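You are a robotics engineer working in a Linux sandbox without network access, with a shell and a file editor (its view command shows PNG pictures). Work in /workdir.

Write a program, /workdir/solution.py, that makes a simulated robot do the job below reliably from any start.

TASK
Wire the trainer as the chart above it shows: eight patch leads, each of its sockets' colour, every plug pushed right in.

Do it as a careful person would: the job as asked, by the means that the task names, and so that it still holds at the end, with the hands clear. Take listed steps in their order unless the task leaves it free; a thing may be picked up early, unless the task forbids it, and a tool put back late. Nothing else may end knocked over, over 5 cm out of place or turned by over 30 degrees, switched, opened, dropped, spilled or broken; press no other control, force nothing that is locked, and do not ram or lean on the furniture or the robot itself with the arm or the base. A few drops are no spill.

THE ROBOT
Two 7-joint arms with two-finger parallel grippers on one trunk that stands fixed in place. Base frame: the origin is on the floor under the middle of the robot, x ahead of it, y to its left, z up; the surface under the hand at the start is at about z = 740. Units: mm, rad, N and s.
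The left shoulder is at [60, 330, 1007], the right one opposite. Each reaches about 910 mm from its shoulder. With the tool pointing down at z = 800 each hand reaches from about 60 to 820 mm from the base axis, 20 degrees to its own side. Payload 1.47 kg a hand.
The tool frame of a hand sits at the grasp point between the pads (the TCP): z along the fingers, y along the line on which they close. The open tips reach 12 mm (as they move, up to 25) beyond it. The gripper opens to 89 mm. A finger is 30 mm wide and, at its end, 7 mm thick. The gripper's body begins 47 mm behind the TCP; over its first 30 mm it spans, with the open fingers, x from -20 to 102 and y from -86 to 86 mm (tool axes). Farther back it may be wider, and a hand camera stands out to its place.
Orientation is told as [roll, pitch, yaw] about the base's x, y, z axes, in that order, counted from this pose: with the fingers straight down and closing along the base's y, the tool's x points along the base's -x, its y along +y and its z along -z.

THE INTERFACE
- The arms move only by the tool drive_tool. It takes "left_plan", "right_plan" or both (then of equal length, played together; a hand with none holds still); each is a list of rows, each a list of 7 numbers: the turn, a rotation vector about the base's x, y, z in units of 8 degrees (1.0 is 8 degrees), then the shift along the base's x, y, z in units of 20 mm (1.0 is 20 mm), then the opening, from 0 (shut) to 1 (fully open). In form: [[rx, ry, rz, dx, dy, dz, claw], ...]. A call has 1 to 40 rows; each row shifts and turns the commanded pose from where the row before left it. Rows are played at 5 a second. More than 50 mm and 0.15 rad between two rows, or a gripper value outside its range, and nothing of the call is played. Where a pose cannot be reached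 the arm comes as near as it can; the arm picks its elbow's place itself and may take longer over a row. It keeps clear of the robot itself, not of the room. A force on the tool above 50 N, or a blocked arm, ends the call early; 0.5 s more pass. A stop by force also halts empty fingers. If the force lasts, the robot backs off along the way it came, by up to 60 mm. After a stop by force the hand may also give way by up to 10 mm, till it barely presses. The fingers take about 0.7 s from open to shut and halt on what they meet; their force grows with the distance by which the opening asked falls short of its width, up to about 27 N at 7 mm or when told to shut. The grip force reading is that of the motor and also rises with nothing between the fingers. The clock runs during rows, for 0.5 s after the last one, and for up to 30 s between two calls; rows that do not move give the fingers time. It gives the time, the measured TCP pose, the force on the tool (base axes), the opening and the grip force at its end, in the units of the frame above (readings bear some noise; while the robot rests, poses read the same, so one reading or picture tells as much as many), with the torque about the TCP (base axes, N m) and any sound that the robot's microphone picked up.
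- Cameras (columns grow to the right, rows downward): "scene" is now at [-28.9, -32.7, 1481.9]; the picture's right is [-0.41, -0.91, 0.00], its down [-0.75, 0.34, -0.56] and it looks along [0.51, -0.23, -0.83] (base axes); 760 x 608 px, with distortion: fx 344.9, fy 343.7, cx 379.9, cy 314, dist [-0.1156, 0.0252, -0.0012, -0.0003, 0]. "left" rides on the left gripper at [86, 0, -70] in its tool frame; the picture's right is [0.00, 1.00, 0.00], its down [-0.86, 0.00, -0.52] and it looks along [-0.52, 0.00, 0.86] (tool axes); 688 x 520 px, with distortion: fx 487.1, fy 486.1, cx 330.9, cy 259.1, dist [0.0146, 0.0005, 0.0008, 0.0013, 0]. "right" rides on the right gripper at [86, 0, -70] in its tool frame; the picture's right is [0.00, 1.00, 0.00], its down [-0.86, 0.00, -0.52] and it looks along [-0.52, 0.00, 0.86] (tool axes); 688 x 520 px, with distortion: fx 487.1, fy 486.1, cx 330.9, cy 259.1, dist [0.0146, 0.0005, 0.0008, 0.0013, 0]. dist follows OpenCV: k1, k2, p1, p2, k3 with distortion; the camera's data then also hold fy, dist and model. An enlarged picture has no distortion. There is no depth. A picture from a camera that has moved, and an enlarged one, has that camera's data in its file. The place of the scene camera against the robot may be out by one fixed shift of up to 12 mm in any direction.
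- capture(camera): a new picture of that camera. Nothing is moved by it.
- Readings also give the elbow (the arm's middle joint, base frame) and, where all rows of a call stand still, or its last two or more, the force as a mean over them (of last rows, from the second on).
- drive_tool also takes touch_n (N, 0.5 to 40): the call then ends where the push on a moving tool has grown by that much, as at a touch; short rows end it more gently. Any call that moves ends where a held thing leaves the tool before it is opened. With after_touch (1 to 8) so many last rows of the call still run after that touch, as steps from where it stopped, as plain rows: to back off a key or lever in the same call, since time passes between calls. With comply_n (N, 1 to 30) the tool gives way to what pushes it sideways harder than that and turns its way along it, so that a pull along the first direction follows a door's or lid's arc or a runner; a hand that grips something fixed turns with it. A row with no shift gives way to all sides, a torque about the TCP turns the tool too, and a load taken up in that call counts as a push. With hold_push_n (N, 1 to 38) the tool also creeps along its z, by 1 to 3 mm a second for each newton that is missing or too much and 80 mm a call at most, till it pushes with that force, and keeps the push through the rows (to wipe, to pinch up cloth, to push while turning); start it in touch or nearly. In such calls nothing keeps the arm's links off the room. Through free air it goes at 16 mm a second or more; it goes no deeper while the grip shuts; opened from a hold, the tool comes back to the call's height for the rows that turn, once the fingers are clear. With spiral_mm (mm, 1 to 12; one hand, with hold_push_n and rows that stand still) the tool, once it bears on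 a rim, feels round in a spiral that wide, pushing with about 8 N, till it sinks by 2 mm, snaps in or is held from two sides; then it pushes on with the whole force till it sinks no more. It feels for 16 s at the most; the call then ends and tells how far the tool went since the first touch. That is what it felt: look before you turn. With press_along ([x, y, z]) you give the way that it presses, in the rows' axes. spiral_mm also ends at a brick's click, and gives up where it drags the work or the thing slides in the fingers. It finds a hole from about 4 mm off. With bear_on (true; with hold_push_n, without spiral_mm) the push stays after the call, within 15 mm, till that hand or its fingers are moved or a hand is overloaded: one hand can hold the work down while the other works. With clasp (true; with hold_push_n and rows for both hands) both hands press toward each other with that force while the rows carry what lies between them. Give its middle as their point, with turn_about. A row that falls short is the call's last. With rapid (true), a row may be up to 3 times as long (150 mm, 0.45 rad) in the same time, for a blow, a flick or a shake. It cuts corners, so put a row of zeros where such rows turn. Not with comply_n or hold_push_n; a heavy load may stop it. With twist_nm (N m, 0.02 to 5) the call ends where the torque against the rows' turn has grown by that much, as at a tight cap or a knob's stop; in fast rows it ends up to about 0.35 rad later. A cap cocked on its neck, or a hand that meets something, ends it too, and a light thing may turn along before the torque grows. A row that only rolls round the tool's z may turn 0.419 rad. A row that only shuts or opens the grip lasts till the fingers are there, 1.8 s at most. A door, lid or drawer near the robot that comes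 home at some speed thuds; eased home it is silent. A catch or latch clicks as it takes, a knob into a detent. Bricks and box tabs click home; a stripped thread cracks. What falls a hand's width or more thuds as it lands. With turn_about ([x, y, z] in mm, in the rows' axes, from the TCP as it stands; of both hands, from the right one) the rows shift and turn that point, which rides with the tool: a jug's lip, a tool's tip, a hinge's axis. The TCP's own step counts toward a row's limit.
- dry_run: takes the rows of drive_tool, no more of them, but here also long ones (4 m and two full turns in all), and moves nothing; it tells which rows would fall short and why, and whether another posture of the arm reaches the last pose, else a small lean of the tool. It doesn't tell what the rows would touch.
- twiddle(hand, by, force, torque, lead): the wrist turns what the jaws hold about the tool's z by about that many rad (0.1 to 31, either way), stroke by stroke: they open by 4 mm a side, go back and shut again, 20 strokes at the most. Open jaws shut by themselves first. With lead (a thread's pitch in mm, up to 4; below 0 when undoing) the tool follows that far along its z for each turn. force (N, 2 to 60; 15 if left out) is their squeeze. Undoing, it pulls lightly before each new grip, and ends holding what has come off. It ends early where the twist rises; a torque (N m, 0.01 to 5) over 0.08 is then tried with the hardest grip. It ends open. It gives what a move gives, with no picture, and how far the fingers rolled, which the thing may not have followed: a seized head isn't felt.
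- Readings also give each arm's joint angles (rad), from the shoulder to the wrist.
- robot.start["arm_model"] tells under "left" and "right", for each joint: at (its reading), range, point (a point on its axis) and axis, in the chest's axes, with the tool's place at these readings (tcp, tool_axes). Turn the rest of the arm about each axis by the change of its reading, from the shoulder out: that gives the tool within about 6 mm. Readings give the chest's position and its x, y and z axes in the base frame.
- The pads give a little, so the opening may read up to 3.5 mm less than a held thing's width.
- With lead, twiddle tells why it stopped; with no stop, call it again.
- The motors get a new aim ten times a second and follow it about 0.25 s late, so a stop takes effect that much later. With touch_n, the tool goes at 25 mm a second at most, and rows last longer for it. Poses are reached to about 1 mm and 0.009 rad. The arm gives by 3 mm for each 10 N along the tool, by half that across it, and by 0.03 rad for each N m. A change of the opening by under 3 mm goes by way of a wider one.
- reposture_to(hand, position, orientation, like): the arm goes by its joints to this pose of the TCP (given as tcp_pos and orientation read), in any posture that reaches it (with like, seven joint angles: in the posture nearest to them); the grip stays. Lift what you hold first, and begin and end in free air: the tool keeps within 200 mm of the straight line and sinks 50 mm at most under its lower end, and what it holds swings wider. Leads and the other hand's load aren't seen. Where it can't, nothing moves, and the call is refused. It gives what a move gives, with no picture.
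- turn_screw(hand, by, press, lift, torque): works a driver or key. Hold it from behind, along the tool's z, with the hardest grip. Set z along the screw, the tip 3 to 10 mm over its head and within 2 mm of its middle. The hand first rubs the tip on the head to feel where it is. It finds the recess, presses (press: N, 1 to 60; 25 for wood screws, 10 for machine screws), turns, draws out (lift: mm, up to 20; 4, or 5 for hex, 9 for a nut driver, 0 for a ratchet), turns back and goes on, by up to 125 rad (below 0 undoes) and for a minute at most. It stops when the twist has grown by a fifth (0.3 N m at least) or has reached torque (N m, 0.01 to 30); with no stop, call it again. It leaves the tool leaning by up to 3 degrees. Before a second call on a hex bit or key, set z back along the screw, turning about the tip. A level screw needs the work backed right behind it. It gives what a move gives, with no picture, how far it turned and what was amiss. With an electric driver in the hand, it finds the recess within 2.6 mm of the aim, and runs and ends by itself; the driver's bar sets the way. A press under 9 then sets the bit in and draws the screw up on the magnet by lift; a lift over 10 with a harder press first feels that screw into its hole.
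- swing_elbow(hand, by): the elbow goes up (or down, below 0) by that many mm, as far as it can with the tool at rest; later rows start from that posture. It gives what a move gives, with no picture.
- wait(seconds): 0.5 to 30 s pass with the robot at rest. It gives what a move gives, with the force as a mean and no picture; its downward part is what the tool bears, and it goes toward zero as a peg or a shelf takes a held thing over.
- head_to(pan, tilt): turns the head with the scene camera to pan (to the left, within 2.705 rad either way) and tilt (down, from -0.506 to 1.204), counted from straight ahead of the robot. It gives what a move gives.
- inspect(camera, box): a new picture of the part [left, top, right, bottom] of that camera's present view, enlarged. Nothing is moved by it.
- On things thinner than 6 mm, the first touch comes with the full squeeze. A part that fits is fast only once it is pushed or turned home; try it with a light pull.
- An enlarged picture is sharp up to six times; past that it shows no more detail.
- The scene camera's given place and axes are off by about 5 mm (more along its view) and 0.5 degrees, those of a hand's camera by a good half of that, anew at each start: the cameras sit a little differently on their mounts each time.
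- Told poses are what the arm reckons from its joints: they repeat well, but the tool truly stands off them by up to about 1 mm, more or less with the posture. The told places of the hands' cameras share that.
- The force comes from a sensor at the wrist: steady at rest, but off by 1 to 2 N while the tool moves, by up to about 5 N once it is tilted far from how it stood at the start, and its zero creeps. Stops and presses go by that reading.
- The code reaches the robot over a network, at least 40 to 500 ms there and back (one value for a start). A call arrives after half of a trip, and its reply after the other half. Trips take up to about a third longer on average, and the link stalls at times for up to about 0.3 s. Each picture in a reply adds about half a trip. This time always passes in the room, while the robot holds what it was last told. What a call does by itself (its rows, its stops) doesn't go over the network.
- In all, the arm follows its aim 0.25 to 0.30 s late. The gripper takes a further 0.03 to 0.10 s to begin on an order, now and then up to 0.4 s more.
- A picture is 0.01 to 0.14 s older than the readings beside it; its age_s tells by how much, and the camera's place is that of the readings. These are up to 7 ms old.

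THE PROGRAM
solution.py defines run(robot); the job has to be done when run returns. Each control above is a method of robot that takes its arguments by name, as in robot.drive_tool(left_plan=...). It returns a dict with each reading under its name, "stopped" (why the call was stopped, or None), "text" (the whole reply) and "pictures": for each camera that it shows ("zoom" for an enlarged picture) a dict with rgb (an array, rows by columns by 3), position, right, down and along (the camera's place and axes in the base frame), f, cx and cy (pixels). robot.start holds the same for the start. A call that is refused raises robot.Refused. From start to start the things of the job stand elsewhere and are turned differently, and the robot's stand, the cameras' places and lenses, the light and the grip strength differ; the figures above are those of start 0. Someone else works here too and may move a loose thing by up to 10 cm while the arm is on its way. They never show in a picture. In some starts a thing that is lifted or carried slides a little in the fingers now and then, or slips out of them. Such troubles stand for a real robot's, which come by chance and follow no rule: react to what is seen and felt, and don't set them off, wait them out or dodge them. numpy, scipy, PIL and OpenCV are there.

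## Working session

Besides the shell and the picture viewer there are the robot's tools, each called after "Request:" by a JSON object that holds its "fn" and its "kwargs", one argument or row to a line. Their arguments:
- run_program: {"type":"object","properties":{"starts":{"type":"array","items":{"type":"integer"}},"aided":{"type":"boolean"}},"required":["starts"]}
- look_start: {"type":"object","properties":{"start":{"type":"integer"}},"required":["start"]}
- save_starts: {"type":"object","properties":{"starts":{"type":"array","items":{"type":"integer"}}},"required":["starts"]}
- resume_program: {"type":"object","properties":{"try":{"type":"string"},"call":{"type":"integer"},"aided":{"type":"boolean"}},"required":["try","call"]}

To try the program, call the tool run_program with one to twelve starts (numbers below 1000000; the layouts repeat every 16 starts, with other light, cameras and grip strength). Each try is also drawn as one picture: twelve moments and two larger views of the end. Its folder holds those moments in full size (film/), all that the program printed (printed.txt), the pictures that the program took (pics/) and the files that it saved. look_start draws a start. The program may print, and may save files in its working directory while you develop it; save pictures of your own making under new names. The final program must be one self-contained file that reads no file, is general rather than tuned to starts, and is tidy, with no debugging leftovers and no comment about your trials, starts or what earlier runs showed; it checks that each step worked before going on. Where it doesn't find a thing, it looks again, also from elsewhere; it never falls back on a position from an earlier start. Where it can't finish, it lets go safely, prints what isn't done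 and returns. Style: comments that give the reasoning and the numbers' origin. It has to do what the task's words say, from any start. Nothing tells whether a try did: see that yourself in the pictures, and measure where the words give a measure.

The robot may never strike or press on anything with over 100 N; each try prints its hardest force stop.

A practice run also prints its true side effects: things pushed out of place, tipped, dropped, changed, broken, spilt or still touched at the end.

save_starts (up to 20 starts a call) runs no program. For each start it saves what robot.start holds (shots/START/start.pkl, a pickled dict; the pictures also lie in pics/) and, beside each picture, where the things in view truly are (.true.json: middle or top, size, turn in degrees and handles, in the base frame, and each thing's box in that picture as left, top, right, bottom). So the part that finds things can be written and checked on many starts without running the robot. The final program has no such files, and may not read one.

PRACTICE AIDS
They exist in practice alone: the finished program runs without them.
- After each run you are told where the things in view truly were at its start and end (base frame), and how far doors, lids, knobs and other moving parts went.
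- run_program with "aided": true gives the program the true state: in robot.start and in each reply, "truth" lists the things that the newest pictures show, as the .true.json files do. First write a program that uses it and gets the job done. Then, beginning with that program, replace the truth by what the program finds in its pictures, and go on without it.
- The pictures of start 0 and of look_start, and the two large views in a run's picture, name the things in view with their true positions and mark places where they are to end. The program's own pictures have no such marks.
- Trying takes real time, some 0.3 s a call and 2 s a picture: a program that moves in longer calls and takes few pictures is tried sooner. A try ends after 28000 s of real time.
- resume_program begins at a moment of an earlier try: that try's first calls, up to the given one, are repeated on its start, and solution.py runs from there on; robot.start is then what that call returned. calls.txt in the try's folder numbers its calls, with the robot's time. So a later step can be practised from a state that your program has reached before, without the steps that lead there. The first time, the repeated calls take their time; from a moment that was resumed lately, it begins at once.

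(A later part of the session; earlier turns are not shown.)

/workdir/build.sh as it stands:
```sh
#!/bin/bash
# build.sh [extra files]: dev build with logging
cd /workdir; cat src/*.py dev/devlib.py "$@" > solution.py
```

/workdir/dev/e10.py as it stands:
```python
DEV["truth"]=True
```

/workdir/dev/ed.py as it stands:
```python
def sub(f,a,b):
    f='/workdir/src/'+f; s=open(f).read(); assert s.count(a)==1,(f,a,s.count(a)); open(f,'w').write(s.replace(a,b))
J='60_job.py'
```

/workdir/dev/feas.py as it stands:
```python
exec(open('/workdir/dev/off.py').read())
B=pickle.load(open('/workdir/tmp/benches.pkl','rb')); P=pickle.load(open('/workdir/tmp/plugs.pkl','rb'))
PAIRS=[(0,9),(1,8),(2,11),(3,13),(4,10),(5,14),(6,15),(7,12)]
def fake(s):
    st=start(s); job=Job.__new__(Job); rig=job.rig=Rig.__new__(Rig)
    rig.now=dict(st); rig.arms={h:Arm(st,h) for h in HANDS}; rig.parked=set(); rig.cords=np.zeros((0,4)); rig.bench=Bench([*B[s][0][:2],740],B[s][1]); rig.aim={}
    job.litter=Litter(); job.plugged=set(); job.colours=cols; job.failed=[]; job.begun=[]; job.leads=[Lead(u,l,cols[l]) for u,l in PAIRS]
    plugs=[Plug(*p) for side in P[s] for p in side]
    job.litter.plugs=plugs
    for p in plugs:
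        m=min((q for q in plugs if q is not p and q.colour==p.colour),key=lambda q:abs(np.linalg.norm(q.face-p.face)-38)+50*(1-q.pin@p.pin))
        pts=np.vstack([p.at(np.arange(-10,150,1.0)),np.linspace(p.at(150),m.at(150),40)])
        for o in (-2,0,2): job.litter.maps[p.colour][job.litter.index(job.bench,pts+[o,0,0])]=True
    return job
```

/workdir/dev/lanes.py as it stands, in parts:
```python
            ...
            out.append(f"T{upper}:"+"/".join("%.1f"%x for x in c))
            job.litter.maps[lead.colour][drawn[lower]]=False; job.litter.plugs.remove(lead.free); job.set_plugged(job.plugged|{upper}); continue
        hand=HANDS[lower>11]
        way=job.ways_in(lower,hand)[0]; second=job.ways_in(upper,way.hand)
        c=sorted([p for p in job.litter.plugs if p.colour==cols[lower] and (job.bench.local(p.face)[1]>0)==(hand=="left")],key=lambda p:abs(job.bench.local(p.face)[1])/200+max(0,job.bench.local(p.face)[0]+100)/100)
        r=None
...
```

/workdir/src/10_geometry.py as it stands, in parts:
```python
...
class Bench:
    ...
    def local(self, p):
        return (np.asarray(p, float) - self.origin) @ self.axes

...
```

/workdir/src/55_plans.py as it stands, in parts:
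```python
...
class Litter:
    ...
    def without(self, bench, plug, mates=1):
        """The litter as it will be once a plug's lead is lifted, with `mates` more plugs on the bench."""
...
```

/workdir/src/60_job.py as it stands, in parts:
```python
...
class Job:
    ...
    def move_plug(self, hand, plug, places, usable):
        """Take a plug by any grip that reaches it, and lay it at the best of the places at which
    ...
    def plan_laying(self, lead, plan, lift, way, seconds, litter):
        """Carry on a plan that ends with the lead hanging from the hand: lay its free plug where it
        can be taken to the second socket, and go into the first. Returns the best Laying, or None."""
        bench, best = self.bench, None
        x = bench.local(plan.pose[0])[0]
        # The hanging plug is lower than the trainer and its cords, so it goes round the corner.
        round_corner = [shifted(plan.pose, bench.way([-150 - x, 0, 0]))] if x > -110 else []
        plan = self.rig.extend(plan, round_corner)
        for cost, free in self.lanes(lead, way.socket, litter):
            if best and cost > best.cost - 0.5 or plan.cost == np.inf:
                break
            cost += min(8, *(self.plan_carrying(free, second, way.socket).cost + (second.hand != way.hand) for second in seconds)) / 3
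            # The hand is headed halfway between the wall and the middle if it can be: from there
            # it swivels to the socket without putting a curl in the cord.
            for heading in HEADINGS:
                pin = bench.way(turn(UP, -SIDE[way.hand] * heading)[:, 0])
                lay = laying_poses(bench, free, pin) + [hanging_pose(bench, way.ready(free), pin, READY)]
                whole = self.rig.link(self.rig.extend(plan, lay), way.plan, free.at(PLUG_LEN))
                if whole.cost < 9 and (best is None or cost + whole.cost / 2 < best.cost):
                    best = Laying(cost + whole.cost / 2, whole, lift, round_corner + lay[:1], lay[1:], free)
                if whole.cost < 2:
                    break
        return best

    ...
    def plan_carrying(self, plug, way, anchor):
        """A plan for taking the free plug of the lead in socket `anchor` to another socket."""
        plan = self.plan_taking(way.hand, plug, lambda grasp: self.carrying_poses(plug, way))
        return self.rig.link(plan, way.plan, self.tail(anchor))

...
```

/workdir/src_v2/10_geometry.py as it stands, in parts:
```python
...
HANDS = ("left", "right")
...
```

View /workdir/tmp/a.png

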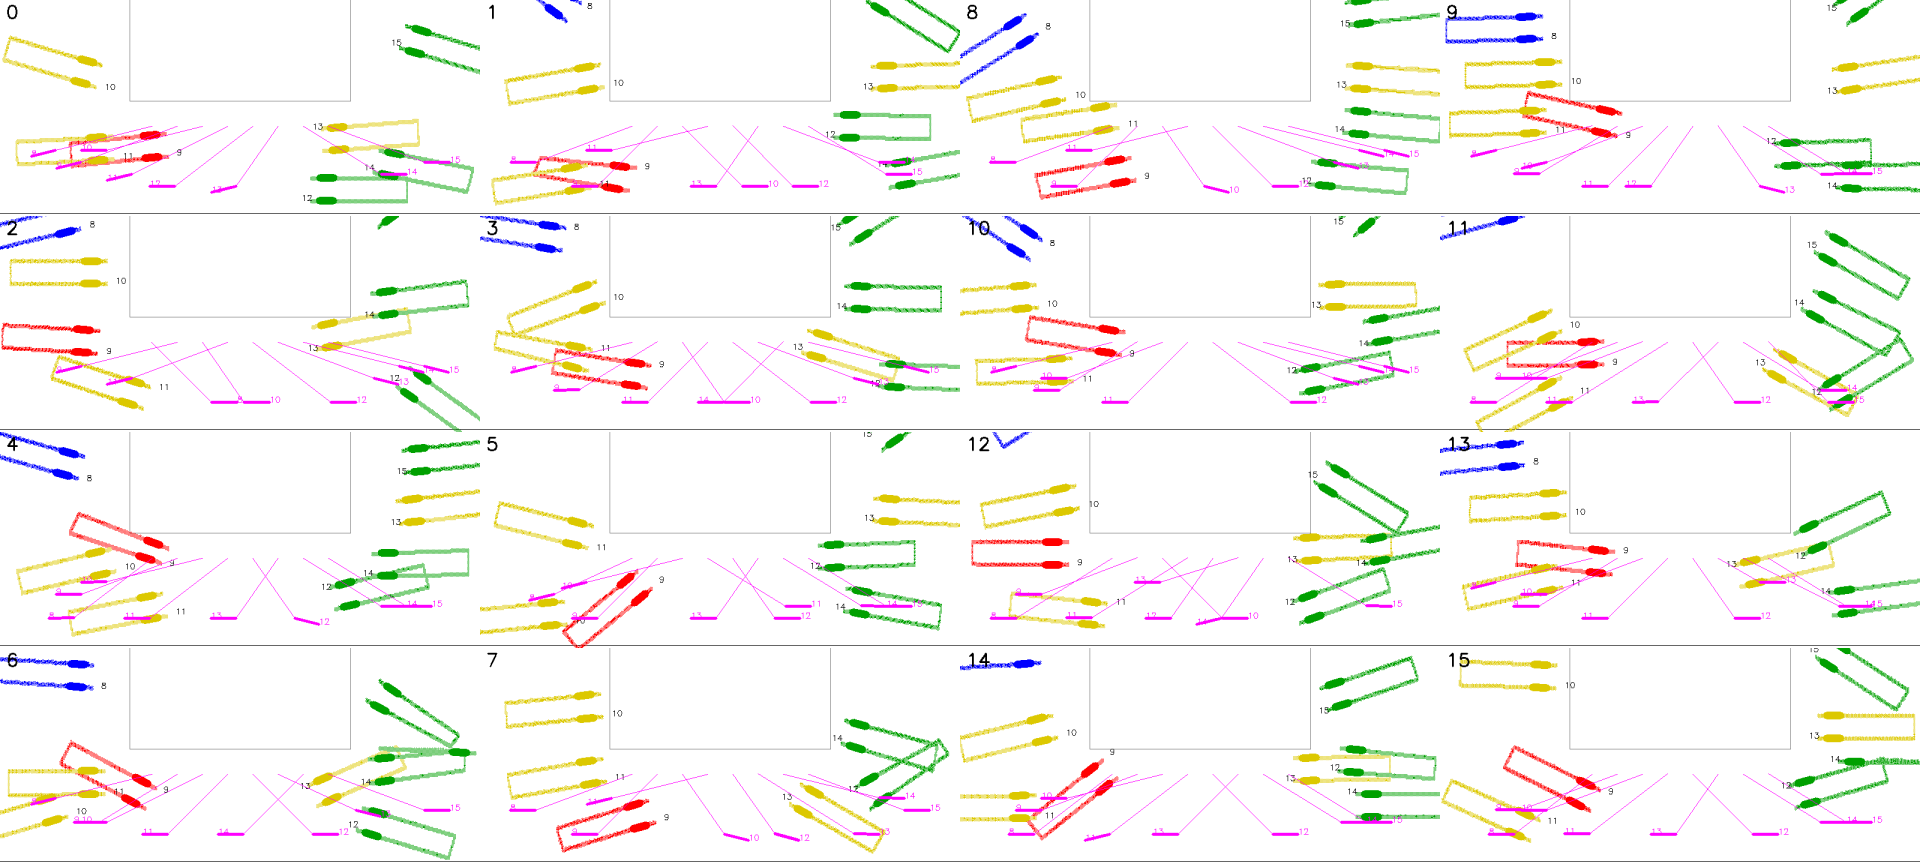

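```bash
cd /workdir; sed -i 's/job.litter.plugs.remove(lead.free);/job.litter.plugs=[p for p in job.litter.plugs if p is not lead.free];/; s/for p in job.litter.plugs if p.colour==cols\[lower\] and/for p in job.litter.plugs if p.colour==cols[lower] and not job.owned(p) and/' dev/lanes.py
export OMP_NUM_THREADS=1 OPENBLAS_NUM_THREADS=1; (timeout 560 python dev/lanes.py a.png 0 1 2 3 4 5 6 7 > tmp/l1.txt 2>&1 & timeout 560 python dev/lanes.py b.png 8 9 10 11 12 13 14 15 > tmp/l2.txt 2>&1; wait); cat tmp/l1.txt tmp/l2.txt; python -c "
import cv2,numpy as np
a=np.hstack([cv2.imread('tmp/a.png'),cv2.imread('tmp/b.png')]); cv2.imwrite('tmp/a.png',cv2.resize(a,None,fx=0.6,fy=0.6,interpolation=cv2.INTER_AREA))"
```

```text
0 B4:3.4/2.8h90 B5:6.4/2.8h90 B6:1.8/1.1h90 T5:2.9/inf B7:1.8/1.8h45 T6:1.3 T7:4.9 B3:2.8/2.9h-90 B2:10.8/2.3h-90 T4:0.3/1.9 T3:3.3/inf B1:2.4/2.0h-90 T2:0.3/3.5 B0:NONE T1:2.1/0.2 T0:0.3/inf 9s
1 B4:0.8/1.0h45 B5:4.1/3.6h90 B6:1.7/2.3h45 T5:0.2/2.9 B7:2.4/3.8h90 T6:0.5/1.8 T7:0.2/2.1 B3:8.3/1.6h-90 B2:4.8/4.3h-45 T4:3.2/0.3 T3:inf/0.3 B1:2.6/1.6h-45 T2:0.1/4.1 B0:NONE T1:0.7/3.2 T0:0.2/2.1 8s
2 B4:4.7/3.0h45 B5:3.4/1.2h90 B6:4.7/0.6h90 T5:inf/2.2 B7:NONE T6:inf/1.9 T7:inf/inf B3:2.0/0.6h-45 B2:2.6/1.3h-90 T4:3.5 T3:3.5 B1:2.1/0.8h-90 T2:1.3 B0:1.1/0.8h-45 T1:0.6 T0:1.8 9s
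3 B4:1.9/2.5h46 B5:4.5/4.2h91 B6:3.5/5.6h91 T5:0.6/8.8 B7:NONE T6:0.6/inf T7:0.6/inf B3:6.6/7.0h-89 B2:5.7/3.8h-89 T4:0.3 T3:0.4 B1:1.9/3.2h-89 T2:inf B0:NONE T1:0.2 T0:0.3 11s
4 B4:6.9/1.8h90 B5:5.7/3.4h90 B6:1.3/1.9h45 T5:0.3/inf B7:2.7/4.7h90 T6:0.3/inf T7:0.3/9.9 B3:1.1/1.1h-45 B2:1.6/1.2h-45 T4:0.1/inf T3:3.9/0.2 B1:2.5/2.3h-90 T2:0.3/3.3 B0:2.5/0.9h-90 T1:0.9/inf T0:0.1/inf 14s
5 B4:2.4/0.9h45 B5:4.8/5.3h90 B6:1.1/1.6h90 T5:0.2/3.6 B7:NONE T6:0.2/1.9 T7:0.2/4.5 B3:3.8/3.7h-90 B2:4.6/2.0h-45 T4:0.2/9.9 T3:2.9/0.2 B1:2.8/4.5h-45 T2:10.5/0.4 B0:1.8/1.7h-90 T1:0.3/9.8 T0:0.9/2.4 12s
6 B4:1.2/1.6h90 B5:2.7/1.8h0 B6:2.2/2.0h45 T5:11.7/0.4 B7:2.1/1.8h90 T6:1.2/4.2 T7:0.2/1.2 B3:2.0/1.3h-45 B2:3.2/2.8h-45 T4:3.8/0.2 T3:0.1/9.9 B1:2.1/1.4h-45 T2:0.4/2.0 B0:3.9/5.4h-90 T1:inf/0.3 T0:0.5/2.7 18s
7 B4:4.0/0.8h89 B5:3.1/1.3h44 B6:1.7/1.9h44 T5:0.3/inf B7:NONE T6:0.4/4.9 T7:0.3/9.9 B3:2.5/2.4h-91 B2:3.2/0.4h-91 T4:0.2/9.8 T3:0.4/3.4 B1:2.2/1.5h-46 T2:4.1/0.4 B0:1.7/1.2h-91 T1:0.7/inf T0:3.5/2.8 11s
8 B4:1.3/1.7h45 B5:4.7/6.6h90 B6:4.4/2.0h90 T5:0.4/9.9 B7:2.5/3.2h45 T6:0.3/9.9 T7:0.4/inf B3:2.6/3.5h-90 B2:5.7/3.2h-90 T4:0.3/8.6 T3:0.5/9.9 B1:0.6/0.6h-45 T2:inf/1.3 B0:1.4/1.8h-45 T1:0.1/inf T0:0.3 8s
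9 B4:4.0/5.2h45 B5:7.3/6.6h90 B6:1.3/1.8h0 T5:0.1/inf B7:NONE T6:0.1/inf T7:inf/1.7 B3:1.7/2.5h-45 B2:1.7/1.8h-45 T4:0.3/9.9 T3:0.3/10.0 B1:4.2/4.1h-90 T2:0.4/inf B0:4.7/8.7h-90 T1:0.2/inf T0:inf/0.4 10s
10 B4:2.1/2.9h90 B5:4.8/2.6h90 B6:6.8/5.7h90 T5:2.0/9.9 B7:NONE T6:0.7/9.9 T7:0.4/inf B3:1.1/1.6h-45 B2:1.8/1.9h-45 T4:0.1 T3:5.6 B1:1.5/1.7h-45 T2:0.2 B0:NONE T1:0.3 T0:0.2 11s
11 B4:4.7/4.1h44 B5:3.6/3.5h89 B6:3.3/5.6h89 T5:0.5/11.9 B7:2.2/2.5h44 T6:0.8/inf T7:0.6/inf B3:1.8/0.7h-46 B2:5.8/7.0h-46 T4:inf/2.3 T3:0.7 B1:3.4/3.9h-46 T2:0.2 B0:3.9/3.8h-91 T1:0.3 T0:0.4 14s
12 B4:5.3/5.9h90 B5:12.3/7.5h90 B6:11.2/5.7h90 T5:8.9/0.6 B7:3.5/3.9h45 T6:0.4/inf T7:inf B3:3.8/1.6h-45 B2:4.8/5.7h-90 T4:11.9/0.9 T3:inf/0.6 B1:4.2/5.6h-90 T2:0.5/inf B0:NONE T1:inf/7.6 T0:0.4 19s
13 B4:4.3/1.6h90 B5:7.3/1.0h90 B6:0.9/0.5h90 T5:1.1/3.3 B7:NONE T6:0.4/4.6 T7:inf/inf B3:1.2/0.9h-90 B2:2.1/0.8h-45 T4:0.1/inf T3:1.9 B1:1.3/1.1h-45 T2:1.4 B0:1.4/1.3h-45 T1:0.1 T0:0.4 13s
14 B4:1.6/2.1h45 B5:2.3/1.1h90 B6:3.0/3.4h45 T5:4.4/1.6 B7:3.6/4.9h90 T6:5.3/1.4 T7:0.9/0.2 B3:5.7/3.8h-90 B2:9.7/1.2h-45 T4:0.3/4.3 T3:4.0/0.3 B1:NONE T2:0.1/2.3 B0:NONE T1:0.9/0.6 T0:1.8/0.2 24s
15 B4:4.0/5.8h90 B5:4.8/5.1h90 B6:2.7/3.5h90 T5:0.7/inf B7:3.3/5.7h90 T6:0.5/inf T7:0.8/inf B3:4.4/4.5h-90 B2:8.2/7.7h-90 T4:inf T3:0.6 B1:3.6/4.5h-90 T2:0.3 B0:NONE T1:12.0 T0:0.3 17s
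```

View /workdir/tmp/a.png

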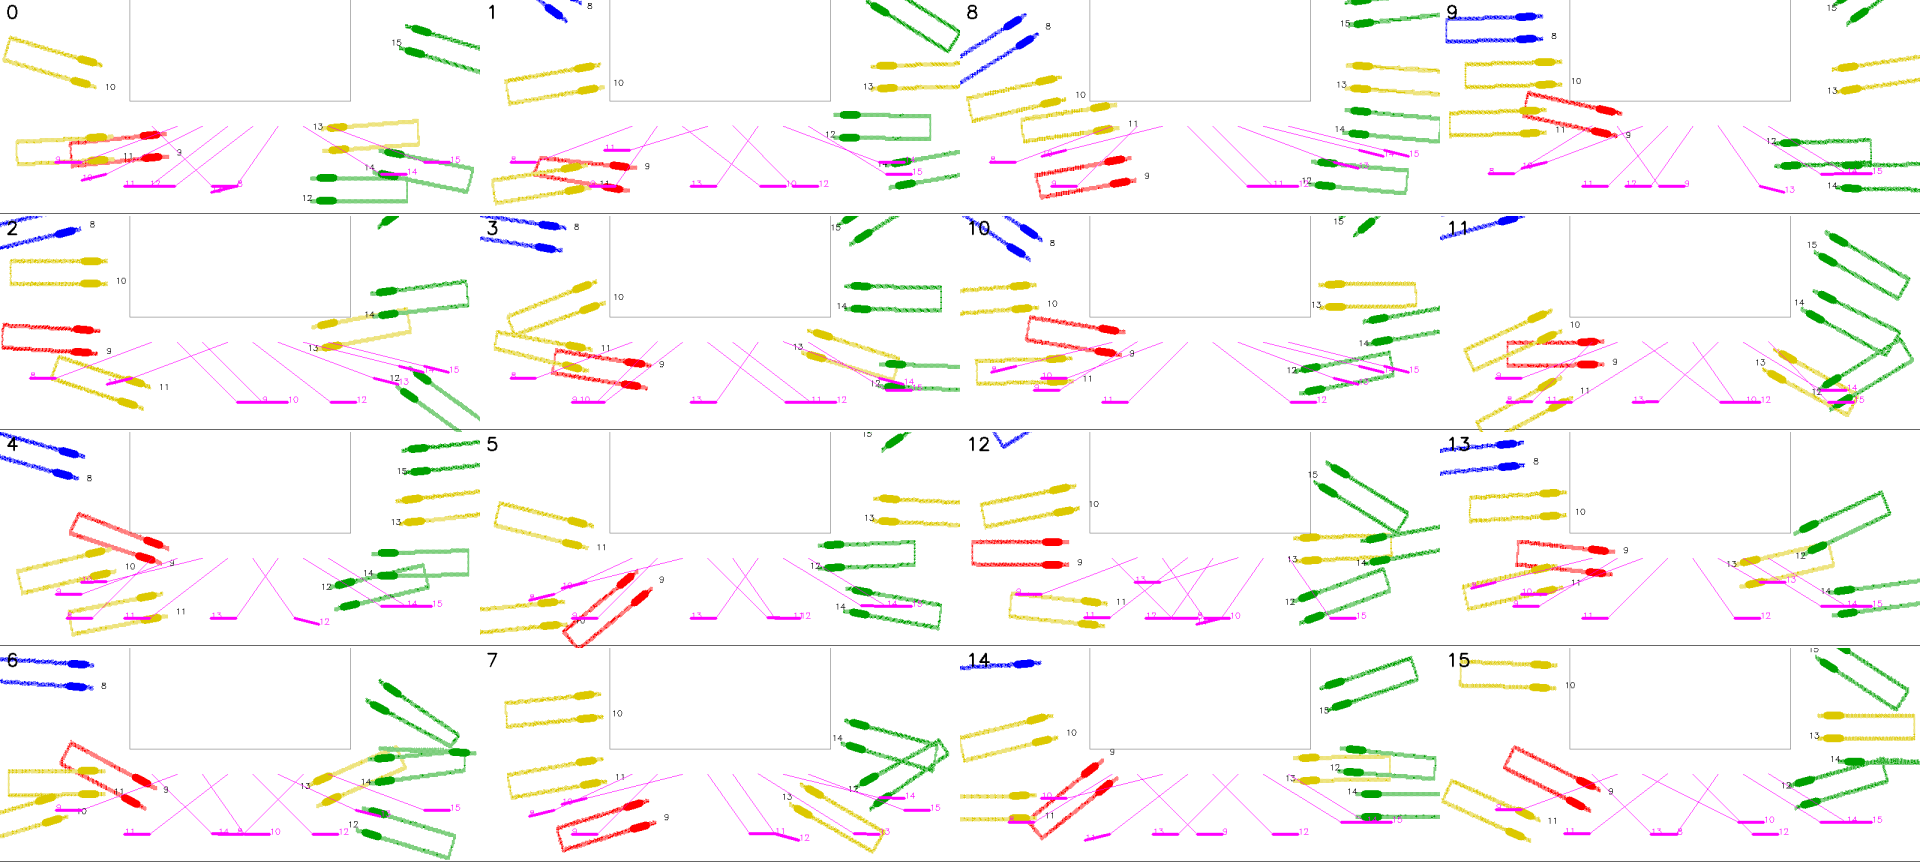

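```bash
cd /workdir; python - <<'EOF'
exec(open('dev/ed.py').read())
sub(J,"cost += min(8, *(","cost += min(12, *(")
s=open('dev/lanes.py').read()
s=s.replace('''            job.litter.maps[lead.colour][drawn[lower]]=False;''','''            if min(c)>=9:
                job.take=job.go=job.put_down=lambda *a,**k:None; job.rig.aim={h:(np.zeros(3),np.eye(3)) for h in HANDS}
                lanes=job.lanes(lead,lower,job.litter.without(b,lead.free,0)); r=None
                for way,hand in itertools.product(ways,HANDS):
                    r=job.move_plug(hand,lead.free,lanes,lambda p: job.plan_carrying(p,way,lower).cost<6)
                    if r: break
                out[-1]+=f"[MOVE {np.round(b.local(lead.free.face)[:2])}->{r and np.round(b.local(r.face)[:2])}]"
            job.litter.maps[lead.colour][drawn[lower]]=False;''')
open('dev/lanes.py','w').write(s)
EOF
export OMP_NUM_THREADS=1 OPENBLAS_NUM_THREADS=1; (timeout 560 python dev/lanes.py a.png 2 3 10 11 > tmp/l1.txt 2>&1 & timeout 560 python dev/lanes.py b.png 12 13 15 9 > tmp/l2.txt 2>&1; wait); cat tmp/l1.txt tmp/l2.txt
```

```text
2 B4:6.0/3.0h45 B5:3.5/1.4h90 B6:4.8/0.9h90 T5:inf/2.1 B7:NONE T6:inf/1.8 T7:inf/inf[MOVE [-210. -193.]->[-181. -132.]] B3:2.2/1.0h-45 B2:2.6/1.3h-90 T4:3.5 T3:3.6 B1:2.2/0.8h-90 T2:1.2 B0:1.1/0.8h-45 T1:1.3 T0:1.9 16s
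3 B4:1.9/2.5h46 B5:4.5/4.2h91 B6:3.5/5.6h91 T5:0.6/8.8 B7:NONE T6:0.6/inf T7:0.6/inf B3:6.6/7.0h-89 B2:5.7/3.8h-89 T4:0.3 T3:0.4 B1:1.9/3.2h-89 T2:inf[MOVE [-210. -151.]->[-221.  132.]] B0:NONE T1:0.3 T0:0.2 18s
10 B4:2.1/2.9h90 B5:4.8/2.6h90 B6:6.8/5.7h90 T5:2.0/9.9 B7:NONE T6:0.7/9.9 T7:0.4/inf B3:1.1/1.6h-45 B2:1.8/1.9h-45 T4:0.1 T3:5.6 B1:1.5/1.7h-45 T2:0.2 B0:NONE T1:0.3 T0:0.2 13s
11 B4:4.7/4.1h44 B5:3.6/3.5h89 B6:3.3/5.6h89 T5:0.5/11.9 B7:2.2/2.5h44 T6:0.8/inf T7:0.6/inf B3:1.8/0.7h-46 B2:5.8/7.0h-46 T4:inf/2.3 T3:0.7 B1:3.4/3.9h-46 T2:0.2 B0:3.9/3.8h-91 T1:0.3 T0:0.4 16s
12 B4:5.3/5.9h90 B5:12.3/7.5h90 B6:11.2/5.7h90 T5:8.9/0.6 B7:3.5/3.9h45 T6:0.4/inf T7:inf[MOVE [-210.   91.]->[-210. -163.]] B3:3.8/1.6h-45 B2:4.5/6.3h-90 T4:11.9/0.8 T3:inf/0.7 B1:4.5/6.0h-90 T2:0.6/inf B0:NONE T1:inf/7.6 T0:0.6 21s
13 B4:4.5/1.5h90 B5:8.0/1.0h90 B6:2.3/1.1h45 T5:0.5/3.3 B7:NONE T6:0.4/4.6 T7:2.7/inf B3:1.2/0.9h-90 B2:2.1/0.8h-45 T4:0.1/inf T3:2.2 B1:1.2/0.9h-45 T2:1.4 B0:1.8/2.3h-45 T1:0.1 T0:0.4 14s
15 B4:4.0/5.8h90 B5:4.8/5.1h90 B6:2.7/3.5h90 T5:0.7/inf B7:3.3/5.7h90 T6:0.5/inf T7:0.8/inf B3:4.4/4.5h-90 B2:8.4/3.9h-90 T4:0.4 T3:0.5 B1:3.0/3.3h-90 T2:0.2 B0:NONE T1:12.0[MOVE [-210.    5.]->[-150.  349.]] T0:0.2 16s
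9 B4:4.0/5.2h45 B5:7.3/6.6h90 B6:1.3/1.8h0 T5:0.1/inf B7:NONE T6:0.1/inf T7:inf/1.7 B3:1.7/2.5h-45 B2:1.7/1.8h-45 T4:0.3/9.9 T3:0.3/10.0 B1:4.2/4.1h-90 T2:0.4/inf B0:4.7/8.7h-90 T1:0.2/inf T0:inf/0.4 13s
```

```bash
cd /workdir; ./build.sh dev/e10.py; python -c "
import ast;ast.parse(open('solution.py').read())"; cat > dev/undef.py <<'EOF'
import ast,builtins,sys,symtable
src=open('/workdir/solution.py').read(); t=ast.parse(src)
top=symtable.symtable(src,'s','exec'); g={s.get_name() for s in top.get_symbols() if s.is_assigned() or s.is_imported() or s.is_namespace()}
def walk(tb):
    for s in tb.get_symbols():
        if s.is_global() and s.is_referenced() and s.get_name() not in g and not hasattr(builtins,s.get_name()): print('undefined',s.get_name(),tb.get_name())
    for c in tb.get_children(): walk(c)
walk(top)
defs={n.name for n in ast.walk(t) if isinstance(n,(ast.FunctionDef,ast.ClassDef))}
stored={n.attr for n in ast.walk(t) if isinstance(n,ast.Attribute) and isinstance(n.ctx,ast.Store)}|{x.id for n in ast.walk(t) if isinstance(n,ast.ClassDef) for a in n.body if isinstance(a,ast.Assign) for x in a.targets}
for n in ast.walk(t):
    if isinstance(n,ast.Attribute) and isinstance(n.value,(ast.Name,ast.Attribute)) and (getattr(n.value,'id',None) or n.value.attr) in('self','rig','lead','litter','way','plug','bench','view') and n.attr not in defs|stored: print('attr?',n.attr,n.lineno)
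used={n.attr for n in ast.walk(t) if isinstance(n,ast.Attribute) and isinstance(n.ctx,ast.Load)}|{n.id for n in ast.walk(t) if isinstance(n,ast.Name) and isinstance(n.ctx,ast.Load)}
print('unused',sorted((defs|g|stored)-used))
EOF
python dev/undef.py
```

```text
unused ['__init__']
```

Request:
{"fn": "run_program", "kwargs": {
  "starts": [0,1,2,3,5,7,12,14],
  "aided": true
}}

```text
start 0: the program ran to its end; ended at 1362 s after 744 calls; force stops 1, the hardest at 50 N; side effects: none; picture: runs/015_start0/film.png
truly, at the start (base frame, mm): red patch lead middle [367.0, 0.0, 744.0]; red plug middle [345.0, -101.0, 746.0], turned 6.0 degrees; red plug middle [383.0, -97.0, 746.0], turned 6.0 degrees; blue patch lead middle [701.0, 42.0, 743.0]; blue plug middle [629.0, -29.0, 746.0], turned -35.0 degrees; blue plug middle [660.0, -50.0, 746.0], turned -35.0 degrees; yellow patch lead middle [354.0, 91.0, 743.0]; yellow plug middle [341.0, -10.0, 746.0], turned 3.0 degrees; yellow plug middle [378.0, -8.0, 746.0], turned 3.0 degrees; yellow patch lead middle [384.0, -494.0, 743.0]; yellow plug middle [358.0, -397.0, 746.0], turned 4.0 degrees; yellow plug middle [396.0, -394.0, 746.0], turned 4.0 degrees; yellow patch lead middle [515.0, 109.0, 743.0]; yellow plug middle [469.0, 19.0, 746.0], turned -17.0 degrees; yellow plug middle [505.0, 8.0, 746.0], turned -17.0 degrees; green patch lead middle [330.0, -461.0, 748.0]
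truly, at the end (base frame, mm): red patch lead middle [426.0, 20.0, 745.0]; red plug middle [400.0, -66.0, 746.0], turned 136.0 degrees; red plug middle [415.0, -81.0, 748.0], turned -175.0 degrees; blue patch lead middle [701.0, 42.0, 743.0]; blue plug middle [629.0, -29.0, 746.0], turned -35.0 degrees; blue plug middle [660.0, -50.0, 746.0], turned -35.0 degrees; yellow patch lead middle [423.0, -233.0, 884.0]; yellow plug middle [528.0, -261.0, 868.0], turned -78.0 degrees; yellow plug middle [468.0, -177.0, 808.0], turned 99.0 degrees; yellow patch lead middle [377.0, -344.0, 802.0]; yellow plug middle [468.0, -303.0, 807.0], turned 115.0 degrees; yellow plug middle [294.0, -435.0, 746.0], turned -30.0 degrees; yellow patch lead middle [417.0, -193.0, 878.0]; yellow plug middle [528.0, -177.0, 867.0], turned -82.0 degrees; yellow plug middle [468.0, -219.0, 808.0], turned 99.0 degrees; green patch lead middle [433.0, -346.0, 846.0]
Not done: no plug in upper socket 1, upper socket 2, upper socket 4, lower socket 1, lower socket 2 (counted from the left). Last trouble: no blue lead could be taken.

start 1: the program ran to its end; ended at 1968 s after 1170 calls; force stops 2, the hardest at 62 N; side effects: none; picture: runs/015_start1/film.png
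truly, at the start (base frame, mm): red patch lead middle [349.0, 257.0, 746.0]; red plug middle [290.0, 174.0, 746.0], turned -6.0 degrees; red plug middle [328.0, 171.0, 746.0], turned -6.0 degrees; blue patch lead middle [659.0, 348.0, 743.0]; blue plug middle [583.0, 281.0, 746.0], turned -38.0 degrees; blue plug middle [613.0, 258.0, 746.0], turned -38.0 degrees; yellow patch lead middle [292.0, 348.0, 743.0]; yellow plug middle [290.0, 246.0, 746.0], turned 9.0 degrees; yellow plug middle [327.0, 252.0, 746.0], turned 9.0 degrees; yellow patch lead middle [481.0, -362.0, 743.0]; yellow plug middle [459.0, -263.0, 746.0], turned 1.0 degrees; yellow plug middle [497.0, -262.0, 746.0], turned 1.0 degrees; yellow patch lead middle [459.0, 325.0, 743.0]; yellow plug middle [458.0, 223.0, 746.0], turned 10.0 degrees; yellow plug middle [495.0, 230.0, 746.0], turned 10.0 degrees; green patch lead middle [395.0, -300.0, 743.0]
truly, at the end (base frame, mm): red patch lead middle [400.0, 79.0, 812.0]; red plug middle [433.0, 161.0, 746.0], turned -8.0 degrees; red plug middle [468.0, 115.0, 807.0], turned -157.0 degrees; blue patch lead middle [442.0, 89.0, 851.0]; blue plug middle [468.0, 157.0, 808.0], turned 98.0 degrees; blue plug middle [528.0, 115.0, 868.0], turned 99.0 degrees; yellow patch lead middle [448.0, 64.0, 880.0]; yellow plug middle [468.0, 73.0, 808.0], turned 97.0 degrees; yellow plug middle [528.0, 73.0, 868.0], turned -116.0 degrees; yellow patch lead middle [475.0, -22.0, 895.0]; yellow plug middle [468.0, -53.0, 807.0], turned 114.0 degrees; yellow plug middle [528.0, 31.0, 868.0], turned 47.0 degrees; yellow patch lead middle [405.0, 79.0, 782.0]; yellow plug middle [468.0, 31.0, 807.0], turned 97.0 degrees; yellow plug middle [335.0, 140.0, 746.0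], turned -159.0 degrees; green patch lead middle [424.0, -83.0, 859.0]
Not done: no plug in upper socket 1, upper socket 5 (counted from the left). Last trouble: the left hand was stopped: stopped in row 11 (left hand): the force on the tool changed by as much as was asked; the commanded pose now lies on the row's line, as far along as the tool got.

start 2: the program ran to its end; ended at 2054 s after 1101 calls; force stops 0; side effects: none; picture: runs/015_start2/film.png
truly, at the start (base frame, mm): red patch lead middle [355.0, 766.0, 743.0]; red plug middle [329.0, 668.0, 746.0], turned -4.0 degrees; red plug middle [367.0, 665.0, 746.0], turned -4.0 degrees; blue patch lead middle [528.0, 797.0, 743.0]; blue plug middle [531.0, 695.0, 746.0], turned 13.0 degrees; blue plug middle [569.0, 704.0, 746.0], turned 13.0 degrees; yellow patch lead middle [292.0, 680.0, 743.0]; yellow plug middle [279.0, 579.0, 746.0], turned -19.0 degrees; yellow patch lead middle [401.0, 182.0, 747.0]; yellow plug middle [339.0, 263.0, 746.0], turned 11.0 degrees; yellow plug middle [376.0, 270.0, 746.0], turned 11.0 degrees; yellow patch lead middle [464.0, 752.0, 743.0]; yellow plug middle [444.0, 653.0, 746.0], turned -1.0 degrees; yellow plug middle [482.0, 653.0, 746.0], turned -1.0 degrees; green patch lead middle [424.0, 71.0, 743.0]; green plug middle [393.0, 167.0, 746.0], turned 7.0 degrees
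truly, at the end (base frame, mm): red patch lead middle [387.0, 545.0, 832.0]; red plug middle [418.0, 515.0, 807.0], turned 98.0 degrees; red plug middle [478.0, 557.0, 868.0], turned 95.0 degrees; blue patch lead middle [388.0, 501.0, 857.0]; blue plug middle [418.0, 557.0, 807.0], turned 98.0 degrees; blue plug middle [478.0, 515.0, 868.0], turned 91.0 degrees; yellow patch lead middle [378.0, 475.0, 847.0]; yellow plug middle [478.0, 473.0, 867.0], turned -46.0 degrees; yellow plug middle [418.0, 431.0, 807.0], turned 99.0 degrees; yellow patch lead middle [388.0, 414.0, 852.0]; yellow plug middle [418.0, 347.0, 808.0], turned 111.0 degrees; yellow plug middle [478.0, 431.0, 868.0], turned -112.0 degrees; yellow patch lead middle [380.0, 410.0, 870.0]; yellow plug middle [418.0, 473.0, 807.0], turned 99.0 degrees; yellow plug middle [478.0, 389.0, 867.0], turned -170.0 degrees; green patch lead middle [383.0, 354.0, 831.0]
Not done: no plug in upper socket 5, upper socket 8 (counted from the left). Last trouble: the left hand was stopped: stopped in row 11 (left hand): the force on the tool changed by as much as was asked; the commanded pose now lies on the row's line, as far along as the tool got.

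start 3: the program ran to its end; ended at 1785 s after 1126 calls; force stops 2, the hardest at 63 N; side effects: patch plus lead a on the floor; patch plus lead b on the floor; picture: runs/015_start3/film.png
truly, at the start (base frame, mm): red patch lead middle [504.0, 397.0, 743.0]; red plug middle [471.0, 301.0, 746.0], turned -9.0 degrees; red plug middle [508.0, 296.0, 746.0], turned -9.0 degrees; blue patch lead middle [732.0, 543.0, 743.0]; blue plug middle [699.0, 447.0, 746.0], turned -8.0 degrees; blue plug middle [736.0, 442.0, 746.0], turned -8.0 degrees; yellow patch lead middle [537.0, 495.0, 744.0]; yellow plug middle [500.0, 401.0, 746.0], turned -14.0 degrees; yellow plug middle [534.0, 395.0, 746.0], turned -10.0 degrees; yellow patch lead middle [511.0, -97.0, 743.0]; yellow plug middle [521.0, 4.0, 746.0], turned -16.0 degrees; yellow plug middle [557.0, -7.0, 746.0], turned -16.0 degrees; yellow patch lead middle [584.0, 472.0, 743.0]; yellow plug middle [602.0, 373.0, 746.0], turned 19.0 degrees; yellow plug middle [637.0, 386.0, 746.0], turned 22.0 degrees; green patch lead middle [617.0, -169.0, 743.0]
truly, at the end (base frame, mm): blue patch lead middle [605.0, 272.0, 822.0]; blue plug middle [618.0, 307.0, 807.0], turned -162.0 degrees; blue plug middle [678.0, 265.0, 868.0], turned 101.0 degrees; yellow patch lead middle [578.0, 169.0, 866.0]; yellow plug middle [678.0, 139.0, 868.0], turned -43.0 degrees; yellow plug middle [617.0, 223.0, 808.0], turned 92.0 degrees; yellow patch lead middle [486.0, 160.0, 789.0]; yellow plug middle [617.0, 97.0, 808.0], turned 104.0 degrees; yellow plug middle [383.0, 185.0, 681.0], turned 81.0 degrees; yellow patch lead middle [576.0, 187.0, 847.0]; yellow plug middle [618.0, 181.0, 807.0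], turned 98.0 degrees; yellow plug middle [678.0, 223.0, 868.0], turned -149.0 degrees; green patch lead middle [607.0, 73.0, 847.0]; green plug middle [618.0, 139.0, 808.0], turned 115.0 degrees; green plug middle [678.0, 13.0, 868.0], turned -178.0 degrees; green patch lead middle [635.0, 17.0, 853.0]
Not done: no plug in upper socket 1, upper socket 4, upper socket 5, lower socket 2, lower socket 3 (counted from the left). Last trouble: the yellow plug isn't where it was.

start 5: the program ran to its end; ended at 1239 s after 752 calls; force stops 0; side effects: none; picture: runs/015_start5/film.png
truly, at the start (base frame, mm): red patch lead middle [282.0, 276.0, 743.0]; red plug middle [332.0, 188.0, 746.0], turned 40.0 degrees; red plug middle [361.0, 212.0, 746.0], turned 40.0 degrees; blue patch lead middle [661.0, 397.0, 743.0]; blue plug middle [634.0, 299.0, 746.0], turned -5.0 degrees; blue plug middle [672.0, 296.0, 746.0], turned -5.0 degrees; yellow patch lead middle [291.0, 438.0, 743.0]; yellow plug middle [282.0, 337.0, 746.0], turned 6.0 degrees; yellow plug middle [320.0, 340.0, 746.0], turned 6.0 degrees; yellow patch lead middle [471.0, -316.0, 743.0]; yellow plug middle [457.0, -216.0, 746.0], turned -3.0 degrees; yellow plug middle [495.0, -218.0, 746.0], turned -3.0 degrees; yellow patch lead middle [459.0, 392.0, 743.0]; yellow plug middle [417.0, 300.0, 746.0], turned -14.0 degrees; yellow plug middle [453.0, 291.0, 746.0], turned -14.0 degrees; green patch lead middle [402.0, -225.0, 743.0]
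truly, at the end (base frame, mm): red patch lead middle [433.0, 210.0, 839.0]; red plug middle [528.0, 207.0, 868.0], turned -50.0 degrees; red plug middle [468.0, 165.0, 807.0], turned 98.0 degrees; blue patch lead middle [454.0, 175.0, 835.0]; blue plug middle [468.0, 207.0, 807.0], turned -113.0 degrees; blue plug middle [528.0, 165.0, 868.0], turned 117.0 degrees; yellow patch lead middle [432.0, 118.0, 848.0]; yellow plug middle [528.0, 123.0, 867.0], turned 13.0 degrees; yellow plug middle [468.0, 81.0, 807.0], turned 98.0 degrees; yellow patch lead middle [435.0, 42.0, 894.0]; yellow plug middle [528.0, 81.0, 868.0], turned -46.0 degrees; yellow plug middle [468.0, -3.0, 808.0], turned -16.0 degrees; yellow patch lead middle [435.0, 54.0, 867.0]; yellow plug middle [468.0, 123.0, 808.0], turned 99.0 degrees; yellow plug middle [528.0, 39.0, 867.0], turned 98.0 degrees; green patch lead middle [423.0, -31.0, 866.0]
Not done: no plug in upper socket 5 (counted from the left). Last trouble: the left hand was stopped: stopped in row 11 (left hand): the force on the tool changed by as much as was asked; the commanded pose now lies on the row's line, as far along as the tool got.

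start 7: the program ran to its end; ended at 1875 s after 1024 calls; force stops 1, the hardest at 51 N; side effects: none; picture: runs/015_start7/film.png
truly, at the start (base frame, mm): red patch lead middle [298.0, 391.0, 743.0]; red plug middle [308.0, 291.0, 746.0], turned 17.0 degrees; red plug middle [344.0, 301.0, 746.0], turned 17.0 degrees; blue patch lead middle [655.0, 499.0, 743.0]; blue plug middle [615.0, 406.0, 746.0], turned -12.0 degrees; blue plug middle [652.0, 398.0, 746.0], turned -12.0 degrees; yellow patch lead middle [381.0, 473.0, 743.0]; yellow plug middle [379.0, 372.0, 746.0], turned 10.0 degrees; yellow plug middle [416.0, 378.0, 746.0], turned 10.0 degrees; yellow patch lead middle [300.0, -67.0, 743.0]; yellow plug middle [334.0, 28.0, 746.0], turned -31.0 degrees; yellow plug middle [367.0, 8.0, 746.0], turned -31.0 degrees; yellow patch lead middle [497.0, 478.0, 743.0]; yellow plug middle [487.0, 377.0, 746.0], turned 5.0 degrees; yellow plug middle [524.0, 380.0, 746.0], turned 5.0 degrees; green patch lead middle [432.0, -161.0, 743.0]
truly, at the end (base frame, mm): red patch lead middle [428.0, 299.0, 843.0]; red plug middle [468.0, 265.0, 807.0], turned 98.0 degrees; red plug middle [528.0, 307.0, 868.0], turned 91.0 degrees; blue patch lead middle [378.0, 387.0, 799.0]; blue plug middle [340.0, 496.0, 746.0], turned 135.0 degrees; blue plug middle [468.0, 307.0, 807.0], turned 98.0 degrees; yellow patch lead middle [421.0, 184.0, 877.0]; yellow plug middle [528.0, 223.0, 867.0], turned 17.0 degrees; yellow plug middle [468.0, 181.0, 807.0], turned 97.0 degrees; yellow patch lead middle [447.0, 145.0, 866.0]; yellow plug middle [528.0, 181.0, 867.0], turned 64.0 degrees; yellow plug middle [468.0, 97.0, 808.0], turned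 115.0 degrees; yellow patch lead middle [447.0, 188.0, 854.0]; yellow plug middle [467.0, 223.0, 808.0], turned -113.0 degrees; yellow plug middle [528.0, 139.0, 868.0], turned 97.0 degrees; green patch lead middle [423.0, 70.0, 860.0]
Not done: no plug in upper socket 2, upper socket 5, upper socket 7, lower socket 8 (counted from the left). Last trouble: the left hand was stopped: stopped in row 11 (left hand): the force on the tool changed by as much as was asked; the commanded pose now lies on the row's line, as far along as the tool got.

start 12: the program ran to its end; ended at 1306 s after 780 calls; force stops 0; side effects: none; picture: runs/015_start12/film.png
truly, at the start (base frame, mm): red patch lead middle [554.0, 348.0, 743.0]; red plug middle [535.0, 249.0, 746.0], turned -1.0 degrees; red plug middle [573.0, 249.0, 746.0], turned -1.0 degrees; blue patch lead middle [769.0, 314.0, 743.0]; blue plug middle [805.0, 220.0, 746.0], turned 32.0 degrees; blue plug middle [837.0, 240.0, 746.0], turned 32.0 degrees; yellow patch lead middle [464.0, 285.0, 743.0]; yellow plug middle [434.0, 188.0, 746.0], turned -6.0 degrees; yellow plug middle [472.0, 184.0, 746.0], turned -6.0 degrees; yellow patch lead middle [572.0, -266.0, 745.0]; yellow plug middle [542.0, -169.0, 746.0], turned 3.0 degrees; yellow plug middle [580.0, -167.0, 746.0], turned 3.0 degrees; yellow patch lead middle [625.0, 332.0, 743.0]; yellow plug middle [625.0, 230.0, 746.0], turned 11.0 degrees; yellow plug middle [662.0, 238.0, 746.0], turned 11.0 degrees; green patch lead middle [576.0, -379.0, 743.0]
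truly, at the end (base frame, mm): red patch lead middle [576.0, 124.0, 868.0]; red plug middle [618.0, 115.0, 808.0], turned 99.0 degrees; red plug middle [678.0, 157.0, 867.0], turned 143.0 degrees; blue patch lead middle [597.0, 97.0, 870.0]; blue plug middle [678.0, 115.0, 867.0], turned -78.0 degrees; blue plug middle [618.0, 157.0, 808.0], turned 43.0 degrees; yellow patch lead middle [593.0, 31.0, 892.0]; yellow plug middle [678.0, 73.0, 868.0], turned -156.0 degrees; yellow plug middle [618.0, 31.0, 807.0], turned 97.0 degrees; yellow patch lead middle [585.0, 15.0, 861.0]; yellow plug middle [618.0, -53.0, 807.0], turned 114.0 degrees; yellow plug middle [678.0, 31.0, 868.0], turned 105.0 degrees; yellow patch lead middle [594.0, 84.0, 786.0]; yellow plug middle [609.0, 70.0, 816.0], turned 115.0 degrees; yellow plug middle [583.0, 199.0, 746.0], turned -177.0 degrees; green patch lead middle [602.0, -81.0, 873.0]
Not done: no plug in upper socket 5, lower socket 3 (counted from the left). Last trouble: the free plug had to be moved first.

start 14: the program ran to its end; ended at 1803 s after 1059 calls; force stops 3, the hardest at 54 N; side effects: none; picture: runs/015_start14/film.png
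truly, at the start (base frame, mm): red patch lead middle [274.0, 150.0, 743.0]; red plug middle [326.0, 66.0, 746.0], turned 39.0 degrees; red plug middle [355.0, 89.0, 746.0], turned 39.0 degrees; blue patch lead middle [544.0, 298.0, 743.0]; blue plug middle [530.0, 197.0, 746.0], turned 2.0 degrees; blue plug middle [567.0, 199.0, 746.0], turned 2.0 degrees; yellow patch lead middle [289.0, 306.0, 743.0]; yellow plug middle [271.0, 206.0, 746.0], turned 1.0 degrees; yellow plug middle [309.0, 206.0, 746.0], turned 1.0 degrees; yellow patch lead middle [354.0, -367.0, 743.0]; yellow plug middle [333.0, -268.0, 746.0], turned 1.0 degrees; yellow plug middle [371.0, -267.0, 746.0], turned 1.0 degrees; yellow patch lead middle [397.0, 269.0, 743.0]; yellow plug middle [402.0, 168.0, 746.0], turned 14.0 degrees; yellow plug middle [439.0, 177.0, 746.0], turned 14.0 degrees; green patch lead middle [356.0, -443.0, 744.0]
truly, at the end (base frame, mm): red patch lead middle [320.0, 246.0, 743.0]; red plug middle [353.0, 166.0, 746.0], turned 24.0 degrees; red plug middle [330.0, 143.0, 746.0], turned -3.0 degrees; blue patch lead middle [376.0, 18.0, 872.0]; blue plug middle [478.0, 15.0, 868.0], turned -44.0 degrees; blue plug middle [418.0, 57.0, 807.0], turned 57.0 degrees; yellow patch lead middle [348.0, -97.0, 820.0]; yellow plug middle [478.0, -111.0, 868.0], turned -33.0 degrees; yellow plug middle [271.0, -172.0, 746.0], turned -159.0 degrees; yellow patch lead middle [384.0, -87.0, 859.0]; yellow plug middle [418.0, -153.0, 808.0], turned 114.0 degrees; yellow plug middle [478.0, -69.0, 867.0], turned 117.0 degrees; yellow patch lead middle [370.0, -45.0, 850.0]; yellow plug middle [418.0, -69.0, 808.0], turned 91.0 degrees; yellow plug middle [478.0, -27.0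, 868.0], turned 97.0 degrees; green patch lead middle [379.0, -157.0, 885.0]
Not done: no plug in upper socket 1, upper socket 3, upper socket 5, lower socket 2, lower socket 3 (counted from the left). Last trouble: the yellow plug sits badly in the fingers.
```

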